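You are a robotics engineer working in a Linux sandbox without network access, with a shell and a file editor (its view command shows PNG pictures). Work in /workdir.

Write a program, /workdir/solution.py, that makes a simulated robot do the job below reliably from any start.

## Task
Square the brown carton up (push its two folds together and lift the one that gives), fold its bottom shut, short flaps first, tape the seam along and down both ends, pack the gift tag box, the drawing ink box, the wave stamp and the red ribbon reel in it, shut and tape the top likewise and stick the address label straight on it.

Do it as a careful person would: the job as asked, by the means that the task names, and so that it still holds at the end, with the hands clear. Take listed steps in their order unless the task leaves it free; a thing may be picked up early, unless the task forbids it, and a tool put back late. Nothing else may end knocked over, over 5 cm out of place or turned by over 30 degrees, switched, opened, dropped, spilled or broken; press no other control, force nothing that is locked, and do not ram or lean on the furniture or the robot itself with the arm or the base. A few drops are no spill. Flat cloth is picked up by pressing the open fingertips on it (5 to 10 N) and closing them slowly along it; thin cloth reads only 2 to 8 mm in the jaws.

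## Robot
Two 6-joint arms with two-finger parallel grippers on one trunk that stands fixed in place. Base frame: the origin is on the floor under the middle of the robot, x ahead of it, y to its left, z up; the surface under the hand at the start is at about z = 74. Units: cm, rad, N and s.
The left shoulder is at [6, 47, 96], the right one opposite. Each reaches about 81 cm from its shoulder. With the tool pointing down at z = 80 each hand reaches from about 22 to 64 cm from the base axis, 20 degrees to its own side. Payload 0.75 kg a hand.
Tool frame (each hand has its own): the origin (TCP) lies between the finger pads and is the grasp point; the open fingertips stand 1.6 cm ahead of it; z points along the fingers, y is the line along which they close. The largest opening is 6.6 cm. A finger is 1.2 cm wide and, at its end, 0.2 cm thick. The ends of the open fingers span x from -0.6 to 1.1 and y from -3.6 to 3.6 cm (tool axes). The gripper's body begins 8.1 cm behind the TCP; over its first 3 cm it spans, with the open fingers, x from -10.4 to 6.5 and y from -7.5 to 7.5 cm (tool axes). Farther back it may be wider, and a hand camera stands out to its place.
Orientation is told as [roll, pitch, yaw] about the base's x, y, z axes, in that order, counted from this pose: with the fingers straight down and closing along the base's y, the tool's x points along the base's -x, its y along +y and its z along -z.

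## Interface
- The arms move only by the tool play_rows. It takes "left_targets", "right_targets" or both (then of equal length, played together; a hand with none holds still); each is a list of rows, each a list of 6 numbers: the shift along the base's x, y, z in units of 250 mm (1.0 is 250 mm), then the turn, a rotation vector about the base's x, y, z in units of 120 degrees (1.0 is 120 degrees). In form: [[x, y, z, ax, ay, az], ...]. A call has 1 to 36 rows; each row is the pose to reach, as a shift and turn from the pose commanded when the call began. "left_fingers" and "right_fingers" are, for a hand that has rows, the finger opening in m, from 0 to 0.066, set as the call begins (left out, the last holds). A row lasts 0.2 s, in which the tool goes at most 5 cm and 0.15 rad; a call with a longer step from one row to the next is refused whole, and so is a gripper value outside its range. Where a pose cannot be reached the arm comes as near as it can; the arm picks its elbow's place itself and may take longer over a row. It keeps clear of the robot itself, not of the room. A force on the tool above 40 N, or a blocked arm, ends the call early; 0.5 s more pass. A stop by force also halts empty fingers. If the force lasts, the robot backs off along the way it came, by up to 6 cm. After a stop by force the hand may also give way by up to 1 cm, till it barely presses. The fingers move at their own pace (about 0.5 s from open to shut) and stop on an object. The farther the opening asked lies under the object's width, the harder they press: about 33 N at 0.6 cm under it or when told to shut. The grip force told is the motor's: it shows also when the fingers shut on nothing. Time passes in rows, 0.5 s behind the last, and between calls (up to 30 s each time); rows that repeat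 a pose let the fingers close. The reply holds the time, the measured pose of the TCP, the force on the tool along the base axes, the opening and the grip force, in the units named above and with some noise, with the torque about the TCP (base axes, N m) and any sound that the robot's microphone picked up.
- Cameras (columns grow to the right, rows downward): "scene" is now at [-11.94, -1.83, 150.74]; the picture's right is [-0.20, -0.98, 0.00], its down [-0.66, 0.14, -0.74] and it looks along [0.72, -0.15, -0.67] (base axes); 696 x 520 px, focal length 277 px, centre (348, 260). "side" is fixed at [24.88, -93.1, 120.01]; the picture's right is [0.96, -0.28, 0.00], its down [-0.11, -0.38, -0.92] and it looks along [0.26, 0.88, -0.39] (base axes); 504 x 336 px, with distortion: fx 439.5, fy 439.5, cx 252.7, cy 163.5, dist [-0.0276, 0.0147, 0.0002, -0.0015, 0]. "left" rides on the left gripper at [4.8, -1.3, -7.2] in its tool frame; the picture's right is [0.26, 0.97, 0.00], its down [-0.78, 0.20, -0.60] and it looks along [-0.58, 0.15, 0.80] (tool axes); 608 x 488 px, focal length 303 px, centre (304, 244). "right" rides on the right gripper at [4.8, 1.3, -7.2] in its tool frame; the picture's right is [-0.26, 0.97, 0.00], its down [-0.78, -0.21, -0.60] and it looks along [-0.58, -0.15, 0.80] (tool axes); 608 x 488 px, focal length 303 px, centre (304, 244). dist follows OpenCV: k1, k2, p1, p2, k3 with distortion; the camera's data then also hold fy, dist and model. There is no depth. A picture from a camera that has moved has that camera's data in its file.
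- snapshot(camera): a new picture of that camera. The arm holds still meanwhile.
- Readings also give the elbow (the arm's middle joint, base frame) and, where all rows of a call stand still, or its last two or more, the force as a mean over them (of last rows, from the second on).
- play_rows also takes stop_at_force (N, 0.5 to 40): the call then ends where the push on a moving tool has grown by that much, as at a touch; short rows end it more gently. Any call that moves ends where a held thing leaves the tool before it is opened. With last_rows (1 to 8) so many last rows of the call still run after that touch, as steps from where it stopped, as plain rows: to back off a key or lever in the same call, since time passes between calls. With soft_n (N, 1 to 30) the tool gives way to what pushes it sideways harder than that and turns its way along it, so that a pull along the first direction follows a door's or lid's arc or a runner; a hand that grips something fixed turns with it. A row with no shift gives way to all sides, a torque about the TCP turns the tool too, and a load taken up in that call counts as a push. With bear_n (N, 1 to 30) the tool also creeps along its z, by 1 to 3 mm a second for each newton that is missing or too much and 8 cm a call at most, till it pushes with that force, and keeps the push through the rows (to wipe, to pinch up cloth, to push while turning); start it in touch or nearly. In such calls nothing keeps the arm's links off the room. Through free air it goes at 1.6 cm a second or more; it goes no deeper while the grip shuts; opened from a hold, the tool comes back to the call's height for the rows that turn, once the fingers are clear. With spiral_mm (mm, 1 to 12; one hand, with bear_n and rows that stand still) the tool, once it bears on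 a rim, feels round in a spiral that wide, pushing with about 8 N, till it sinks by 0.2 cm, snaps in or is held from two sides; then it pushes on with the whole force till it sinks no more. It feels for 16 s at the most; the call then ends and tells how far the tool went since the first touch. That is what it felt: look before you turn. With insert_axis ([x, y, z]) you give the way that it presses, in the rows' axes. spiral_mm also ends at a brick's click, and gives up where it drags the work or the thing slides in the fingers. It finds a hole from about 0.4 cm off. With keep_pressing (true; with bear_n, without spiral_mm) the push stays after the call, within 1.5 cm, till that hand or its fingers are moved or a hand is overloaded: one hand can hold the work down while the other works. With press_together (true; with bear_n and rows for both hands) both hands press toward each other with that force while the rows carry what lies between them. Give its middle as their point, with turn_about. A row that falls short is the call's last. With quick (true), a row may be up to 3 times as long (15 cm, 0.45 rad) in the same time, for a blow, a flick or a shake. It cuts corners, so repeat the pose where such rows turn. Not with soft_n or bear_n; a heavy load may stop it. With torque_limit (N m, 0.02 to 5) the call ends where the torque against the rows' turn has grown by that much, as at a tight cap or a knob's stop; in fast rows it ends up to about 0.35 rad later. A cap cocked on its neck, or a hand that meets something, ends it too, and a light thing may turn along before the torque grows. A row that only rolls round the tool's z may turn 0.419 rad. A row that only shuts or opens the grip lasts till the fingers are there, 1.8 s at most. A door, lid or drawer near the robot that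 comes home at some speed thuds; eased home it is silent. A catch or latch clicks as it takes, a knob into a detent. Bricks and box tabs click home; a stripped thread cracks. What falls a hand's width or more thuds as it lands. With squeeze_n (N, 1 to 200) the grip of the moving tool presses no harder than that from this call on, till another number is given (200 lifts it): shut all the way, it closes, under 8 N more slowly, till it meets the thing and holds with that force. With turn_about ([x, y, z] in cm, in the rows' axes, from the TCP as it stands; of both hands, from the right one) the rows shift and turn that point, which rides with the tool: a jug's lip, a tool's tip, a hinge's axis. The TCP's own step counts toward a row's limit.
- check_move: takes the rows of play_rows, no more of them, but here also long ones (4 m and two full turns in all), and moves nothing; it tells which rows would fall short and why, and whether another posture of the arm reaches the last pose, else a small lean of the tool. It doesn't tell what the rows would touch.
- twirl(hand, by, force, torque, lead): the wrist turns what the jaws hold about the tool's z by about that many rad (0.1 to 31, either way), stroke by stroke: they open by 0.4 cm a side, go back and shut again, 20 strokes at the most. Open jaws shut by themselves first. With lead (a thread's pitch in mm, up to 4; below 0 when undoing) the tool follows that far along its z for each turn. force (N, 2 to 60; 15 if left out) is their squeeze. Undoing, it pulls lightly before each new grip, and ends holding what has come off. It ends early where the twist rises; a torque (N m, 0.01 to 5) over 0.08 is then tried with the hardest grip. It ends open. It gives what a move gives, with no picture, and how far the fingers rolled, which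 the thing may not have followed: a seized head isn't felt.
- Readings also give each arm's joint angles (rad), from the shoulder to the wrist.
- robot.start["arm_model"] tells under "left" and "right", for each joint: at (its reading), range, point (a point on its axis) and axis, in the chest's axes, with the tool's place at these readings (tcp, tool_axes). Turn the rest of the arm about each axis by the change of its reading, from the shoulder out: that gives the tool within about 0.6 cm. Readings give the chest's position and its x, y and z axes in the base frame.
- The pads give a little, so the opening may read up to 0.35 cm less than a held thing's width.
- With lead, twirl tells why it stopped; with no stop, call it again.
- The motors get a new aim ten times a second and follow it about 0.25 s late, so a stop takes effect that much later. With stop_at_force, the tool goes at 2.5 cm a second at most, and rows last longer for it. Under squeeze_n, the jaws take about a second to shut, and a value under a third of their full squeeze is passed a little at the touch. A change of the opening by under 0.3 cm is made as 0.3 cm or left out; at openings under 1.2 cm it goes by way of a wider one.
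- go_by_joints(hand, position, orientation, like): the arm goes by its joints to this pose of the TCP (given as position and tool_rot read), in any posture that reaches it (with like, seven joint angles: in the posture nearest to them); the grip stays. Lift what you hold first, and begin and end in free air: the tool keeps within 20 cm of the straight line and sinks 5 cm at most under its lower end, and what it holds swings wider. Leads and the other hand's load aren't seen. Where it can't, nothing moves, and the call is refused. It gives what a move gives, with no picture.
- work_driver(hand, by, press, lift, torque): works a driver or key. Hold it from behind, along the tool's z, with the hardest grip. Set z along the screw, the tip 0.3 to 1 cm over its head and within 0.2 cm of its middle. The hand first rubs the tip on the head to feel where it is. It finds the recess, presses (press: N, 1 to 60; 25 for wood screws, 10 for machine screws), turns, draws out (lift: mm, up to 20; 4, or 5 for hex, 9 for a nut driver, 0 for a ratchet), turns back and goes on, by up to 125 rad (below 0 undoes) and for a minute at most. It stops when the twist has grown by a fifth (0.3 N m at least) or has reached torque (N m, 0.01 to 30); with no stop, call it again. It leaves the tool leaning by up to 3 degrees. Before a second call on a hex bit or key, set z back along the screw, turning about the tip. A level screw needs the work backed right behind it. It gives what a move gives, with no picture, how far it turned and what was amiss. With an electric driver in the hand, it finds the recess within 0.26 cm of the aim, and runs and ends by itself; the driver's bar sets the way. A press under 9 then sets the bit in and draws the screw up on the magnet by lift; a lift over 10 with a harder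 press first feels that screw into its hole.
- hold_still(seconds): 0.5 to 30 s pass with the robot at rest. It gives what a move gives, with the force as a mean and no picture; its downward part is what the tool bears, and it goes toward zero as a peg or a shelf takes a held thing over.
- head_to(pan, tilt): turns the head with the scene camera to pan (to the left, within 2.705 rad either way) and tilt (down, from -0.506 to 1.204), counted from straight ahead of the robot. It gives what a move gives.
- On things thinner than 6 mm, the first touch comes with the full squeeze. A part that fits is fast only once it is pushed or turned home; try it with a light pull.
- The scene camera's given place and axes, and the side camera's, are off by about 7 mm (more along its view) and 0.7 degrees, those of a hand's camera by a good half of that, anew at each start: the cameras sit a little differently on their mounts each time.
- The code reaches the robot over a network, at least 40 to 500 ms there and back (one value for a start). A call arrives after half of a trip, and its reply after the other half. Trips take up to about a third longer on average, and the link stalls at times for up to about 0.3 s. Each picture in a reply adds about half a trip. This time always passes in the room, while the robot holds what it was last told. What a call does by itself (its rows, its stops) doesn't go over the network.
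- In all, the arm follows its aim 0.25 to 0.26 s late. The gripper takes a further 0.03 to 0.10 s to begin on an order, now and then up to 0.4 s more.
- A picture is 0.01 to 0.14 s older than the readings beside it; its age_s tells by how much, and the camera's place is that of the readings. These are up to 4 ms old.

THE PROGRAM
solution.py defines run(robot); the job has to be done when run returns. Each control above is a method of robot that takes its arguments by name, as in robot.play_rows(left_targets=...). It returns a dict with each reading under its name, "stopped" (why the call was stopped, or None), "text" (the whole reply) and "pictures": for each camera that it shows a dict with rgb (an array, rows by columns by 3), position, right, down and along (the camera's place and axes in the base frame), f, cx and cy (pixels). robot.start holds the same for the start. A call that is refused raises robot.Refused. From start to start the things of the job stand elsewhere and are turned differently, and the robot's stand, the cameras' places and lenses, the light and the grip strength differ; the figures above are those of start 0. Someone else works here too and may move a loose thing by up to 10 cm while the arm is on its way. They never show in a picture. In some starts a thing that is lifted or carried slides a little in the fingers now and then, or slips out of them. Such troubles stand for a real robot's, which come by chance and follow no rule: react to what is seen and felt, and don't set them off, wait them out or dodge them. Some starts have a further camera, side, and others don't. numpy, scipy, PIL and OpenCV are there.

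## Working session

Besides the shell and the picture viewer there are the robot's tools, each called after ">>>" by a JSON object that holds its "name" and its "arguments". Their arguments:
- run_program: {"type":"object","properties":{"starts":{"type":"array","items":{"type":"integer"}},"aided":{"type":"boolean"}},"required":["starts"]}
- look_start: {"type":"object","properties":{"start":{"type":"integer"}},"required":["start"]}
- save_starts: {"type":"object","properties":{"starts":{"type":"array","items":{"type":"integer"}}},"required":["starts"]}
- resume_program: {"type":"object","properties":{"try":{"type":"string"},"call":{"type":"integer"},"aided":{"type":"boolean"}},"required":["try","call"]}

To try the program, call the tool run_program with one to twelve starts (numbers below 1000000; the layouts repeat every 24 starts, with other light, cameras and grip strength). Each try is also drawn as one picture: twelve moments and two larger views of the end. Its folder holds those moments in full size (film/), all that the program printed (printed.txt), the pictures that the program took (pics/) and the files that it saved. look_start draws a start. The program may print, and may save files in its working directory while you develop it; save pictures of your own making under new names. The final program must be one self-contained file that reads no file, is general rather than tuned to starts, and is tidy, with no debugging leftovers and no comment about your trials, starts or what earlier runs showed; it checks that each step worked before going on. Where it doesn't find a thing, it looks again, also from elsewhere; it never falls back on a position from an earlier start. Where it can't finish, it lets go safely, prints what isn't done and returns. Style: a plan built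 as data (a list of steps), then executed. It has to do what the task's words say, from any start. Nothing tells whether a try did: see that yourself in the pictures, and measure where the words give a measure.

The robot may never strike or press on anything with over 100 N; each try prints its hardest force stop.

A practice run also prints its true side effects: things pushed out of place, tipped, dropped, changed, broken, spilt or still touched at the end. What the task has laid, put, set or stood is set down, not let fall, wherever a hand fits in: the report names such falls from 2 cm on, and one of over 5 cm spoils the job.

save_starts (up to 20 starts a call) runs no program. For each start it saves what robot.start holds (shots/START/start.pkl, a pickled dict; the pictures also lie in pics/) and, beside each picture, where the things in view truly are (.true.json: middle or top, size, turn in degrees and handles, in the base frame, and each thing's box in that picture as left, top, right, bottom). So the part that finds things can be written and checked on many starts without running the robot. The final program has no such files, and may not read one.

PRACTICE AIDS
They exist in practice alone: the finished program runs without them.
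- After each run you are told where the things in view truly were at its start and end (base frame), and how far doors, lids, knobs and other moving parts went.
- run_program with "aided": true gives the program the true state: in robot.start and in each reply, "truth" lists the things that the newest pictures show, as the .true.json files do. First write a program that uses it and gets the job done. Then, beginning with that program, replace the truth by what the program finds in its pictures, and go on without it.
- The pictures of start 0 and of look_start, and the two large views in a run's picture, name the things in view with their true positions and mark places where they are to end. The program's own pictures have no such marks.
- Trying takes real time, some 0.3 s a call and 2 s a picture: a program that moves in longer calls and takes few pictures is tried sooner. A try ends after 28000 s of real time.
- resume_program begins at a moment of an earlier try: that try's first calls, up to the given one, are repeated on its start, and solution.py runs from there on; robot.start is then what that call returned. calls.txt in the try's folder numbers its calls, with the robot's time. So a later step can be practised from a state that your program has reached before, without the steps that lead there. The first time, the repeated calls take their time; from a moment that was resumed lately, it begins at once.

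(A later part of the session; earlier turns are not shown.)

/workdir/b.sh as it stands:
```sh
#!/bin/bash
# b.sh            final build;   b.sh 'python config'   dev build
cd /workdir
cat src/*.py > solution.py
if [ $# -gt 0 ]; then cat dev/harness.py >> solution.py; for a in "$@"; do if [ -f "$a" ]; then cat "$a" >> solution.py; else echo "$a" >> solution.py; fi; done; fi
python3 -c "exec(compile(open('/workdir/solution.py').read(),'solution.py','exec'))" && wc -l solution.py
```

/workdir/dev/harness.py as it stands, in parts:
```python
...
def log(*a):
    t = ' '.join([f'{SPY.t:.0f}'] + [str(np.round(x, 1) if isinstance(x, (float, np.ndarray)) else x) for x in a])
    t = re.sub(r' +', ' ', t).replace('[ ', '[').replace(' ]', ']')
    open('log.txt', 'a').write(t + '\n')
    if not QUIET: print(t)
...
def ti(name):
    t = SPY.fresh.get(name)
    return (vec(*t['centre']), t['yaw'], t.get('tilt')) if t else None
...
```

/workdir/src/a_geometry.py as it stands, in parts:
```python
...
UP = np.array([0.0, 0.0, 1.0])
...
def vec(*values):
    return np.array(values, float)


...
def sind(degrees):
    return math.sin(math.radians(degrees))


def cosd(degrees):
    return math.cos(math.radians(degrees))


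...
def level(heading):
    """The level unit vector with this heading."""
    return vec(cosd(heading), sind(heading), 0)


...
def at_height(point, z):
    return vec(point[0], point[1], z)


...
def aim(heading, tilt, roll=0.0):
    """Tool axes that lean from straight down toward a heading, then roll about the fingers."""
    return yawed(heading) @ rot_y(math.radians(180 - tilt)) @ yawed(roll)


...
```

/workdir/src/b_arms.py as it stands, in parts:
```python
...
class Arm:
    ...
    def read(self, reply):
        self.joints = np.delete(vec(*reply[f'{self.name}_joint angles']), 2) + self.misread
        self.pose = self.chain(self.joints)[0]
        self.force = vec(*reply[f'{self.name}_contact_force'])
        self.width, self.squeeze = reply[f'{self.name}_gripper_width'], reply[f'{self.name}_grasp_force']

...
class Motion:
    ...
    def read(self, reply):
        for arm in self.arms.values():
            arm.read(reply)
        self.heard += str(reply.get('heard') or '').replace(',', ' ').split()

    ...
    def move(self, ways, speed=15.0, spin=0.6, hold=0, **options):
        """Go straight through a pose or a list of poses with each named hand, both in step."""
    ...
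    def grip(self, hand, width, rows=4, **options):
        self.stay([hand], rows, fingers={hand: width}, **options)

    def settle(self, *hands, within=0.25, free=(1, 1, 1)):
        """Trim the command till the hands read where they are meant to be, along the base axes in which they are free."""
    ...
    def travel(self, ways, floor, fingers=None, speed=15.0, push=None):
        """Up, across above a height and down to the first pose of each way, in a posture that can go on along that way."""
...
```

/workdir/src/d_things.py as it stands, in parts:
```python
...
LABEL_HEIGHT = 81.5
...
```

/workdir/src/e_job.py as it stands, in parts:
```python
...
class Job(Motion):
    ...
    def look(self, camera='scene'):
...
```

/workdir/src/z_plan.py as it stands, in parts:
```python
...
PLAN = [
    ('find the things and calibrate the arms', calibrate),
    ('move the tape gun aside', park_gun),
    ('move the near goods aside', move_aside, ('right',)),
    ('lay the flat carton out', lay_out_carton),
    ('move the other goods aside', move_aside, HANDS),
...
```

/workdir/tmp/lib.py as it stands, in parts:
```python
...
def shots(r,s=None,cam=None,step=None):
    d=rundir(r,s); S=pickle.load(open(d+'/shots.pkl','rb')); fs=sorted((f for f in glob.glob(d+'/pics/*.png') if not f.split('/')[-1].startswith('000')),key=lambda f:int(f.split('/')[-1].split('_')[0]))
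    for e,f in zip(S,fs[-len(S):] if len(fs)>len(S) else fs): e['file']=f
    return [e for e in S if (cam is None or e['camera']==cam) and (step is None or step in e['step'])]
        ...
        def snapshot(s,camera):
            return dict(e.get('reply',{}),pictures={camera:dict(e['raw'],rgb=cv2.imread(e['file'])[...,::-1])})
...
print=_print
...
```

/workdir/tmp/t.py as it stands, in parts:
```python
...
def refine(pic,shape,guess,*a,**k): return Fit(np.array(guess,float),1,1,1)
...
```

```bash
cd /workdir; python3 - <<'E'
import glob,cv2,numpy as np
ims=[]
for s in (0,1,2,3):
    fs=sorted(glob.glob(f'/workdir/runs/088_start{s}/pics/*_right.png'),key=lambda f:int(f.split('/')[-1].split('_')[0]))[-2:]
    ims.append(np.vstack([cv2.resize(cv2.imread(f),(380,305),interpolation=cv2.INTER_AREA) for f in fs]))
cv2.imwrite('/workdir/tmp/m.png',np.hstack(ims))
E
for s in 5 6 7 16; do echo == $s; sed -n '/slide the carton away/,$p' runs/088_start$s/log.txt | grep -v 'box \[\|TRUE c' | cut -c1-150 | head -14; done
```

```text
== 5
1396 #1043 slide the carton away from the label feeder
1408 label [-0.2 -0.4 0.2 -0.8 -0.4 -0.6] 1.0 1.0 1.0 (array([65.5, 9. , 81.5]), -90.0, 0)
1412 label [0. -0. -0. 0. -0.4 -0.6] 1.0 1.0 0.9 (array([65.5, 9. , 81.5]), -90.0, 0)
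1418 pinch L [58.9 8.7 82.5] d [0.1 0. 0.3] F [-8. 7. 8.] w 0.1
1420 STOP stopped in row 5 (left hand): the held thing left the tool; the commanded pose is now the measured one
1426 #1063 take the address label
1429 over [0. 0. 0.] 0.0 0.5 (array([61.9, 9.2, 82.4]), -90.0, 89)
1442 felt right 0.0 0.89
1451 #1080 lay the label on the top
1460 TROUBLE in press the label down : the label is not on the carton ['press_label:2385', 'label_on_box:2378']
1465 TROUBLE in press the label down : the label is not on the carton ['press_label:2385', 'label_on_box:2378']
1469 TROUBLE in press the label down : the label is not on the carton ['press_label:2385', 'label_on_box:2378']
1474 TROUBLE in press the label down : the label is not on the carton ['press_label:2385', 'label_on_box:2378']
== 6
1489 #1096 slide the carton away from the label feeder
1500 label [-0.5 -0.4 0.1 -0.5 -0.4 -0.2] 1.0 1.0 1.0 (array([64. , 10.6, 81.5]), -106.0, 0)
1501 label [0.1 -0. -0. 0. -0.4 -0.1] 1.0 1.0 0.9 (array([64. , 10.6, 81.5]), -106.0, 0)
1508 pinch L [57.9 12.4 82.2] d [0.1 0.1 0.1] F [-2. 1. 3.] w 0.2
1510 STOP stopped in row 5 (left hand): the held thing left the tool; the commanded pose is now the measured one
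1518 TROUBLE in take the address label : the label is still on the feeder ['take_label:2345']
1526 label [-0.2 -0.4 -0. -1.2 -1.5 -0.3] 1.0 1.0 1.0 (array([62.2, 11.3, 81.4]), -94.0, 0)
1529 label [0.1 -0. -0.1 -0. -1.5 -0.3] 1.0 1.0 1.0 (array([62.2, 11.3, 81.4]), -94.0, 0)
1536 STOP stopped in row 5 (left hand): the held thing left the tool; the commanded pose is now the measured one
1537 pinch L [55.7 11.6 81.8] d [-0.1 -0.1 -0.1] F [-1. -1. -3.] w 0.0
1544 #1135 take the address label
1549 over [-0.3 -0. -0.] -0.3 0.6 (array([53.5, 12.1, 74.1]), -95.0, 179)
1562 felt right 0.5 0.35
1570 #1153 lay the label on the top
== 7
1617 #1053 slide the carton away from the label feeder
1628 label [-0.1 0.2 0.1 0.4 -0.6 0.4] 1.0 1.0 1.0 (array([60.5, 9. , 81.5]), -90.0, 0)
1630 label [0.1 -0. -0. 0. -0.6 0.5] 1.0 1.0 1.0 (array([60.5, 9. , 81.5]), -90.0, 0)
1638 pinch L [54.5 9.2 82.] d [-0.1 0.1 -0.1] F [-3. 2. 6.] w 0.3
1644 pinch L [54.2 9.4 82.] d [0.1 0.2 -0.] F [-0. 1. 4.] w 0.2
1646 STOP stopped in row 5 (left hand): the held thing left the tool; the commanded pose is now the measured one
1653 TROUBLE in take the address label : the label is still on the feeder ['take_label:2345']
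1662 label [-0.2 0. 0.1 1.4 -0.3 0.4] 1.0 1.0 1.0 (array([60.7, 9.1, 81.5]), -88.0, 0)
1664 label [0. -0. -0. -0. -0.3 0.5] 1.0 1.0 1.0 (array([60.7, 9.1, 81.5]), -88.0, 0)
1672 pinch L [54.8 9.1 82.] d [-0.1 0. -0.1] F [-4. 3. 6.] w 0.3
1677 pinch L [54.7 9.3 82.2] d [0.2 0.3 0.1] F [2. -1. 4.] w 0.2
1680 STOP stopped in row 6 (left hand): the held thing left the tool; the commanded pose is now the measured one
1686 TROUBLE in take the address label : the label is still on the feeder ['take_label:2345']
1695 label [-0.4 -0. -0.1 1. -1.6 0.7] 1.0 1.0 1.0 (array([58.5, 9.1, 81.4]), -82.0, 0)
== 16
1475 #1078 slide the carton away from the label feeder
1486 label [0. 0. 0.2 -0.2 -1.2 0.2] 1.0 1.0 1.0 (array([53.5, 11.9, 81.5]), -104.0, 0)
1490 label [0.1 -0. -0. 0.1 -1.2 0.3] 1.0 1.0 0.9 (array([53.5, 11.9, 81.5]), -104.0, 0)
1498 pinch L [47.3 13.2 82.2] d [0. 0. 0.1] F [-2. 2. 6.] w 0.2
1500 STOP stopped in row 6 (left hand): the held thing left the tool; the commanded pose is now the measured one
1507 #1099 take the address label
1509 over [-0.2 -0.1 0.2] 0.2 0.6 (array([45.5, 13.4, 74.7]), -104.0, 1)
1523 felt right 0.0 0.37
1531 #1116 lay the label on the top
1539 TROUBLE in press the label down : the label is not on the carton ['press_label:2385', 'label_on_box:2378']
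1544 TROUBLE in press the label down : the label is not on the carton ['press_label:2385', 'label_on_box:2378']
1548 TROUBLE in press the label down : the label is not on the carton ['press_label:2385', 'label_on_box:2378']
1553 TROUBLE in press the label down : the label is not on the carton ['press_label:2385', 'label_on_box:2378']
```

View /workdir/tmp/m.png

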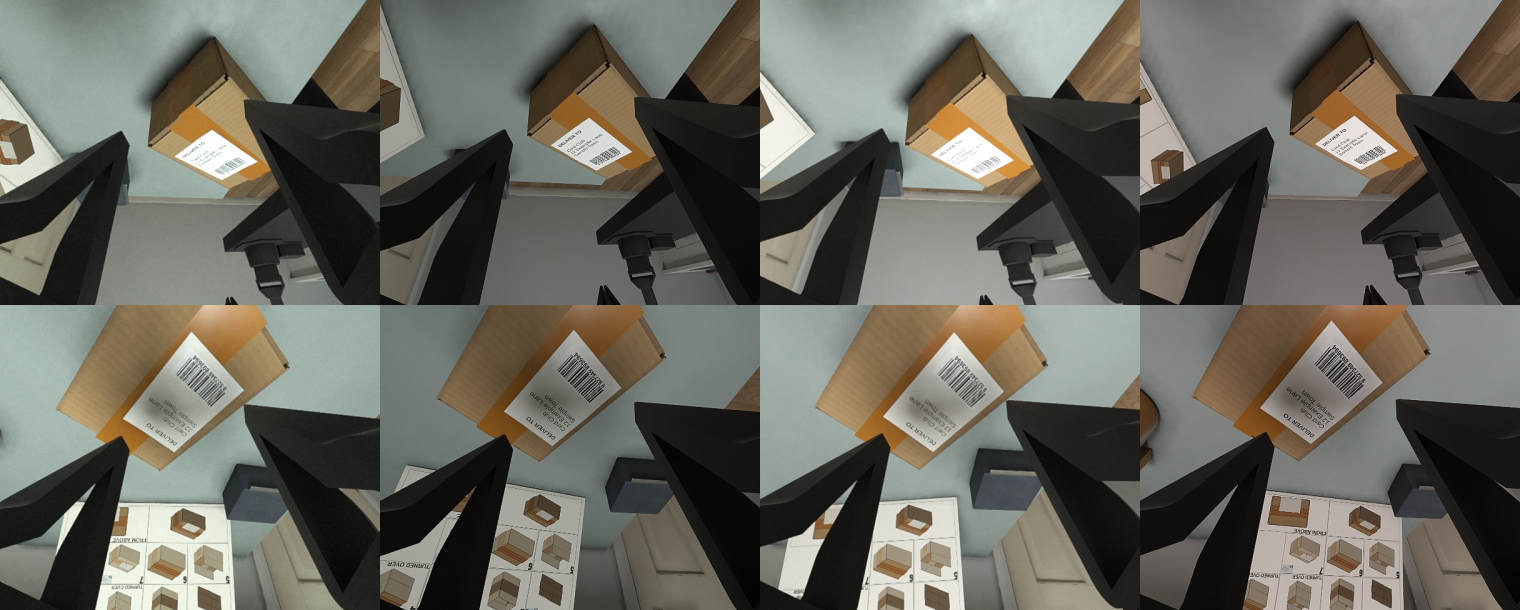

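```bash
cd /workdir; for s in 0 1 2 3 7; do echo == $s; sed -n '/slide the carton away/,/take the address label$/p' runs/088_start$s/log.txt | grep 'label \[\|pinch\|STOP' | tail -3| sed 's/array//' | cut -c1-120; done; python3 - <<'E'
import glob,cv2,numpy as np,pickle
exec(open('/workdir/tmp/lib.py').read())
ims=[]
for s in (0,3,5,7):
    e=shots(88,s,'left','take the address')[1]
    im=cv2.imread(e['file']); ims.append(cv2.resize(im[60:420,80:530],None,fx=.85,fy=.85))
    print(s,{k:v for k,v in e['truth'].items() if 'label' in k and s in (5,)})
cv2.imwrite('/workdir/tmp/m.png',np.hstack(ims))
E
```

```text
== 0
1552 label [-0.3 -0.3 0.1 -0. -0.7 -0.1] 1.0 1.0 1.0 (([63.5, 6.5, 81.5]), -89.0, 0)
1554 label [0. 0. -0. 0. -0.6 -0.1] 1.0 1.0 1.0 (([63.5, 6.5, 81.5]), -89.0, 0)
1560 pinch L [57.2 6.3 82.6] d [0.3 -0.1 0.6] F [-7. 4. 9.] w 0.0
== 1
1386 label [-0.2 -0.2 0.1 0.4 -0.6 0.1] 1.0 1.0 1.0 (([62.4, 7.8, 81.5]), -85.0, 0)
1388 label [0. -0. -0. 0. -0.5 0.2] 1.0 1.0 1.0 (([62.4, 7.8, 81.5]), -85.0, 0)
1394 pinch L [56.1 7.1 82.3] d [0.1 -0.2 0.2] F [-10. 7. 8.] w 0.2
== 2
1294 label [-0.1 0.2 0.2 0.1 -0.7 0.4] 1.0 1.0 1.0 (([58.8, 2.6, 81.5]), -83.0, 0)
1296 label [0. 0. -0. 0. -0.7 0.5] 1.0 1.0 1.0 (([58.8, 2.6, 81.5]), -83.0, 0)
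1300 pinch L [52.7 1.7 82.4] d [-0.1 -0.3 0.3] F [-8. 8. 7.] w 0.1
== 3
1369 label [-0.3 -0.2 0.2 -0.4 -0.8 -0.2] 1.0 1.0 1.0 (([64.1, 14.3, 81.5]), -85.0, 0)
1371 label [0.1 0. -0. -0. -0.7 -0.1] 1.0 1.0 0.9 (([64.1, 14.3, 81.5]), -85.0, 0)
1376 pinch L [57.8 13.6 82.8] d [0.2 -0.1 0.6] F [-10. 6. 10.] w 0.1
== 7
1723 label [0.1 0. -0.1 -0. -1.7 0.8] 1.0 1.0 1.0 (([58.4, 9.2, 81.4]), -84.0, 0)
1730 pinch L [52.5 8.5 81.9] d [0. -0.1 0.1] F [-8. 7. 8.] w 0.3
1734 pinch L [52.2 8.5 81.6] d [0.1 -0.1 -0.2] F [1. -1. -1.] w 0.0
0 {}
3 {}
5 {'address label': {'name': 'address label', 'centre': [65.5, 9.0, 81.5], 'size': [7.6, 11.4, 0.0], 'yaw': -90.0, 'tilt': 0, 'foot_top_z': [81.4, 81.6]}, 'label feeder': {'name': 'label feeder', 'centre': [68.1, 9.0, 77.7], 'size': [12.0, 11.8, 7.5], 'yaw': -90.0, 'tilt': 0, 'foot_top_z': [74.0, 81.5]}}
7 {}
```

View /workdir/tmp/m.png

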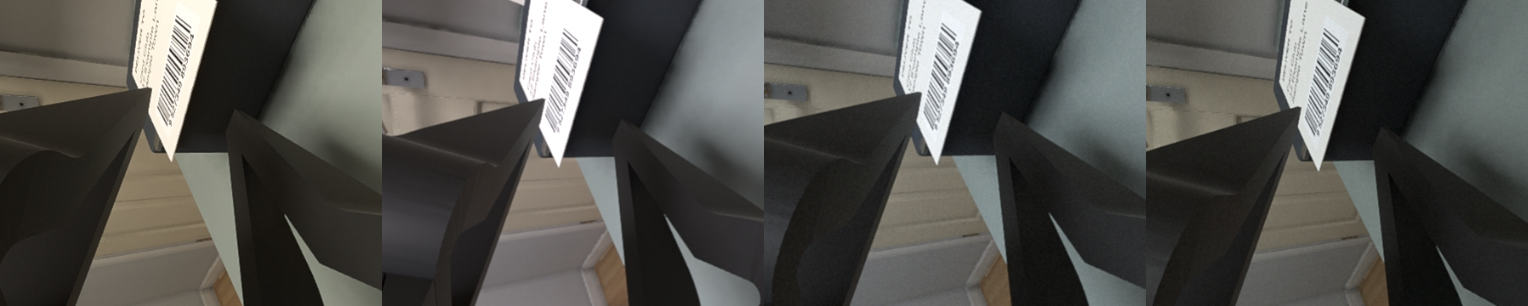

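```bash
cd /workdir; for s in 1 5 7 16; do echo == $s; t=$(grep -m1 'pinch L' runs/088_start$s/log.txt | cut -d' ' -f1); awk -v a=$t '$2>=a-5 && $2<=a+11' runs/088_start$s/trace.txt | sed 's/attempt>//; s/take_label>//' | cut -c1-100; done; grep -n 'left the tool' -A3 runs/088_start7/text.txt | tail -8 | cut -c1-700; ls runs/088_start7
```

```text
== 1
987 1390 move L [56.1 7.2 82.1] d[-0.1 -0.1 0.2] F[-3 5 3] w3.0
988 1391 settle>stay L [56.1 7.2 82.1] d[0 -0 -0.1] F[-3 2 2] w3.0
989 1392 move L [56.1 7.2 82.1] d[0.1 -0.1 -0 ] F[-2 2 2] w3.0
990 1394 grip>stay L [56.1 7.2 82.1] d[0.1 -0.2 0.2] F[-10 7 8] w0.18
991 1398 move L [45.1 6.2 96.1] d[0.1 0.2 -0.6] F[-0 -0 -3] w0.0
992 1401 move L [40.8 -11.2 95 ] d[0.1 0.2 -0 ] F[-2 6 1] w0.0
995 1403 lay_label>move L [40.8 -11.2 95 ] d[0.1 0 -0 ] F[-2 5 1] w0.0
997 1404 lay_label>move L [40.9 -11.3 92.2] d[0.1 0 -0 ] F[-2 5 2] w0.0
== 5
1055 1413 move L [58.8 8.7 82.2] d[-0 0.3 -0.1] F[-4 4 2] w3.01
1056 1414 settle>stay L [58.8 8.7 82.2] d[0.1 0.1 -0 ] F[-4 4 3] w3.01
1057 1415 settle>stay L [58.8 8.7 82.2] d[0 0 -0.1] F[-3 4 3] w3.01
1058 1416 move L [58.8 8.7 82.2] d[0 0 -0.1] F[-3 3 2] w3.01
1059 1418 grip>stay L [58.8 8.7 82.2] d[0.1 0 0.3] F[-8 7 8] w0.13
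1060 1420 move L [53.8 8.8 81.8] d[0 0 0] F[-1 -0 -1] w0.0
1061 1423 move L [47.8 8.8 96.2] d[0.4 -0.4 1 ] F[1 -0 -4] w0.0
1062 1426 move L [42.6 -10.3 95 ] d[0.2 -0.5 1.8] F[-3 6 2] w0.0
1065 1427 lay_label>move L [42.2 -10.5 95 ] d[0.3 -0.4 1.7] F[-2 6 2] w0.0
1066 1428 lay_label>settle>stay L [42.2 -10.5 95 ] d[0 0 0.4] F[0 1 3] w0.0
1067 1429 lay_label>settle>stay L [42.2 -10.5 95 ] d[-0 0 0.1] F[0 0 1] w0.0
== 7
1062 1633 settle>stay L [54.5 9.1 82 ] d[0 -0.2 0.1] F[-1 1 2] w3.0
1063 1634 settle>stay L [54.5 9.1 82 ] d[0.1 -0.1 0.2] F[0 -1 2] w3.0
1064 1635 settle>stay L [54.5 9.1 82 ] d[-0.1 0.1 -0.3] F[0 -1 2] w3.0
1065 1636 move L [54.5 9.1 82 ] d[-0.1 0.1 -0.3] F[0 -1 1] w3.0
1066 1638 grip>stay L [54.5 9.1 82 ] d[-0.1 0.1 -0.1] F[-3 2 6] w0.27
1067 1641 grip>stay L [54.5 9.1 82 ] d[-0 0.2 -0 ] F[0 -0 -1] w2.94
1068 1642 move L [54.1 9.1 82 ] d[-0.1 0.3 -0.5] F[0 0 1] w2.94
1069 1644 grip>stay L [54.1 9.1 82 ] d[0.1 0.2 -0 ] F[-0 1 4] w0.19
1070 1646 move L [50.1 9.4 81.6] d[0 0 0] F[-0 2 -0] w0.0
== 16
1091 1493 settle>stay L [47.3 13.2 82.2] d[-0 -0.3 0.2] F[-2 2 3] w3.01
1092 1494 settle>stay L [47.3 13.2 82.2] d[0.1 -0.2 0 ] F[-1 1 2] w3.01
1093 1495 settle>stay L [47.3 13.2 82.2] d[0 -0.1 0 ] F[0 -1 2] w3.01
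1094 1496 move L [47.3 13.2 82.2] d[-0 -0 -0] F[1 -2 1] w3.01
1095 1498 grip>stay L [47.3 13.2 82.2] d[0 0 0.1] F[-2 2 6] w0.19
1096 1500 move L [42.2 14.8 82.4] d[0 0 0] F[0 2 -0] w0.0
1097 1503 move L [36.6 15.8 96.2] d[0.2 -0.3 0.9] F[-1 -0 -2] w0.0
1098 1507 move L [41.1 -10.4 95 ] d[0.2 -0.2 1.2] F[-1 5 0] w0.0
1101 1508 lay_label>move L [40.8 -10.6 95 ] d[0.3 -0.4 1.2] F[-1 3 2] w0.0
1102 1509 lay_label>settle>stay L [40.8 -10.6 95 ] d[-0.1 -0.2 0.1] F[1 -0 2] w0.0
18904-#1071 play_rows t: 1649.8
18905-left_position: [43.28, 7.74, 97.6]
18906-left_tool_rot: [-1.278, 0.026, 1.546]
--
19339:stopped in row 6 (left hand): the held thing left the tool; the commanded pose is now the measured one
19340-#1095 play_rows t: 1683.3
19341-left_position: [43.61, 7.21, 97.62]
19342-left_tool_rot: [-1.274, 0.029, 1.574]
calls.txt
film
film.png
log.txt
pics
printed.txt
shots.pkl
solution.py
steps.pkl
text.txt
trace.txt
```

```bash
cd /workdir; cat > dev/x2.py <<'E'

VAR = {5: (70, .5, 0, .4), 7: (70, .5, 0, .4), 29: (70, 1.1, 0, .4), 31: (70, 1.1, 0, .4), 53: (70, 1.1, 35, .4), 55: (70, 1.1, 35, .4), 77: (79, .6, 10, 0), 79: (79, .6, 10, 0)}
def label_x(job):
    tilt, high, slope, short = VAR[int(os.getcwd().split('start')[-1])]
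    arm = job.left
    edge, heading = at_height(job.label, LABEL_HEIGHT) - level(job.label[2]) * 5.7, job.label[2]
    def pose(back, above):
        return edge - level(heading) * (short + back) + UP * (high + above), aim(heading, tilt, -90)
    job.travel({'left': [pose(6, 2), pose(0, 0), pose(11, 14)]}, job.floor, {'left': 3})
    for back, above, slack in ((6, 2, 2.5), (3, 0.6, 1)):
        job.move({'left': pose(back, above)}, speed=6)
        job.settle('left')
        fit = refine(job.look('left'), sheet_shape, vec(*edge, heading, 0, 0), (2, 2, 1, 6, 4, 4), slack=slack, on_dark=True)
        edge, heading = fit.values[:3], fit.values[3]
    c0 = ti('address label')[0]
    job.move({'left': pose(0, 0)}, speed=4)
    job.settle('left', within=0.15)
    def rep(tag):
        r = job.robot.snapshot(camera='left'); t = ti('address label')
        log(tag, 'd', arm.pose[0] - arm.goal[0], 'F', np.round(arm.force), 'w', arm.width, t and (t[0] - c0), t and t[1:], SPY.fresh.get('address label', {}).get('foot_top_z'))
    rep('open')
    job.grip('left', 0, 5, squeeze_n=200)
    rep('shut')
    for d in (.7, 1.4, 2.2, 3, 4, 6, 9):
        job.move({'left': pose(d * cosd(slope), d * sind(slope))}, speed=4)
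        rep(d)
    job.move({'left': [pose(11, 7), pose(11, 14)]}, speed=6)
    rep('up')
PLAN[1:] = [('label x', label_x)]
ATTEMPTS = 1
E
./b.sh dev/x2.py; grep -n "cwd\|chdir" dev/harness.py | head -2
```

```text
2654 solution.py
```

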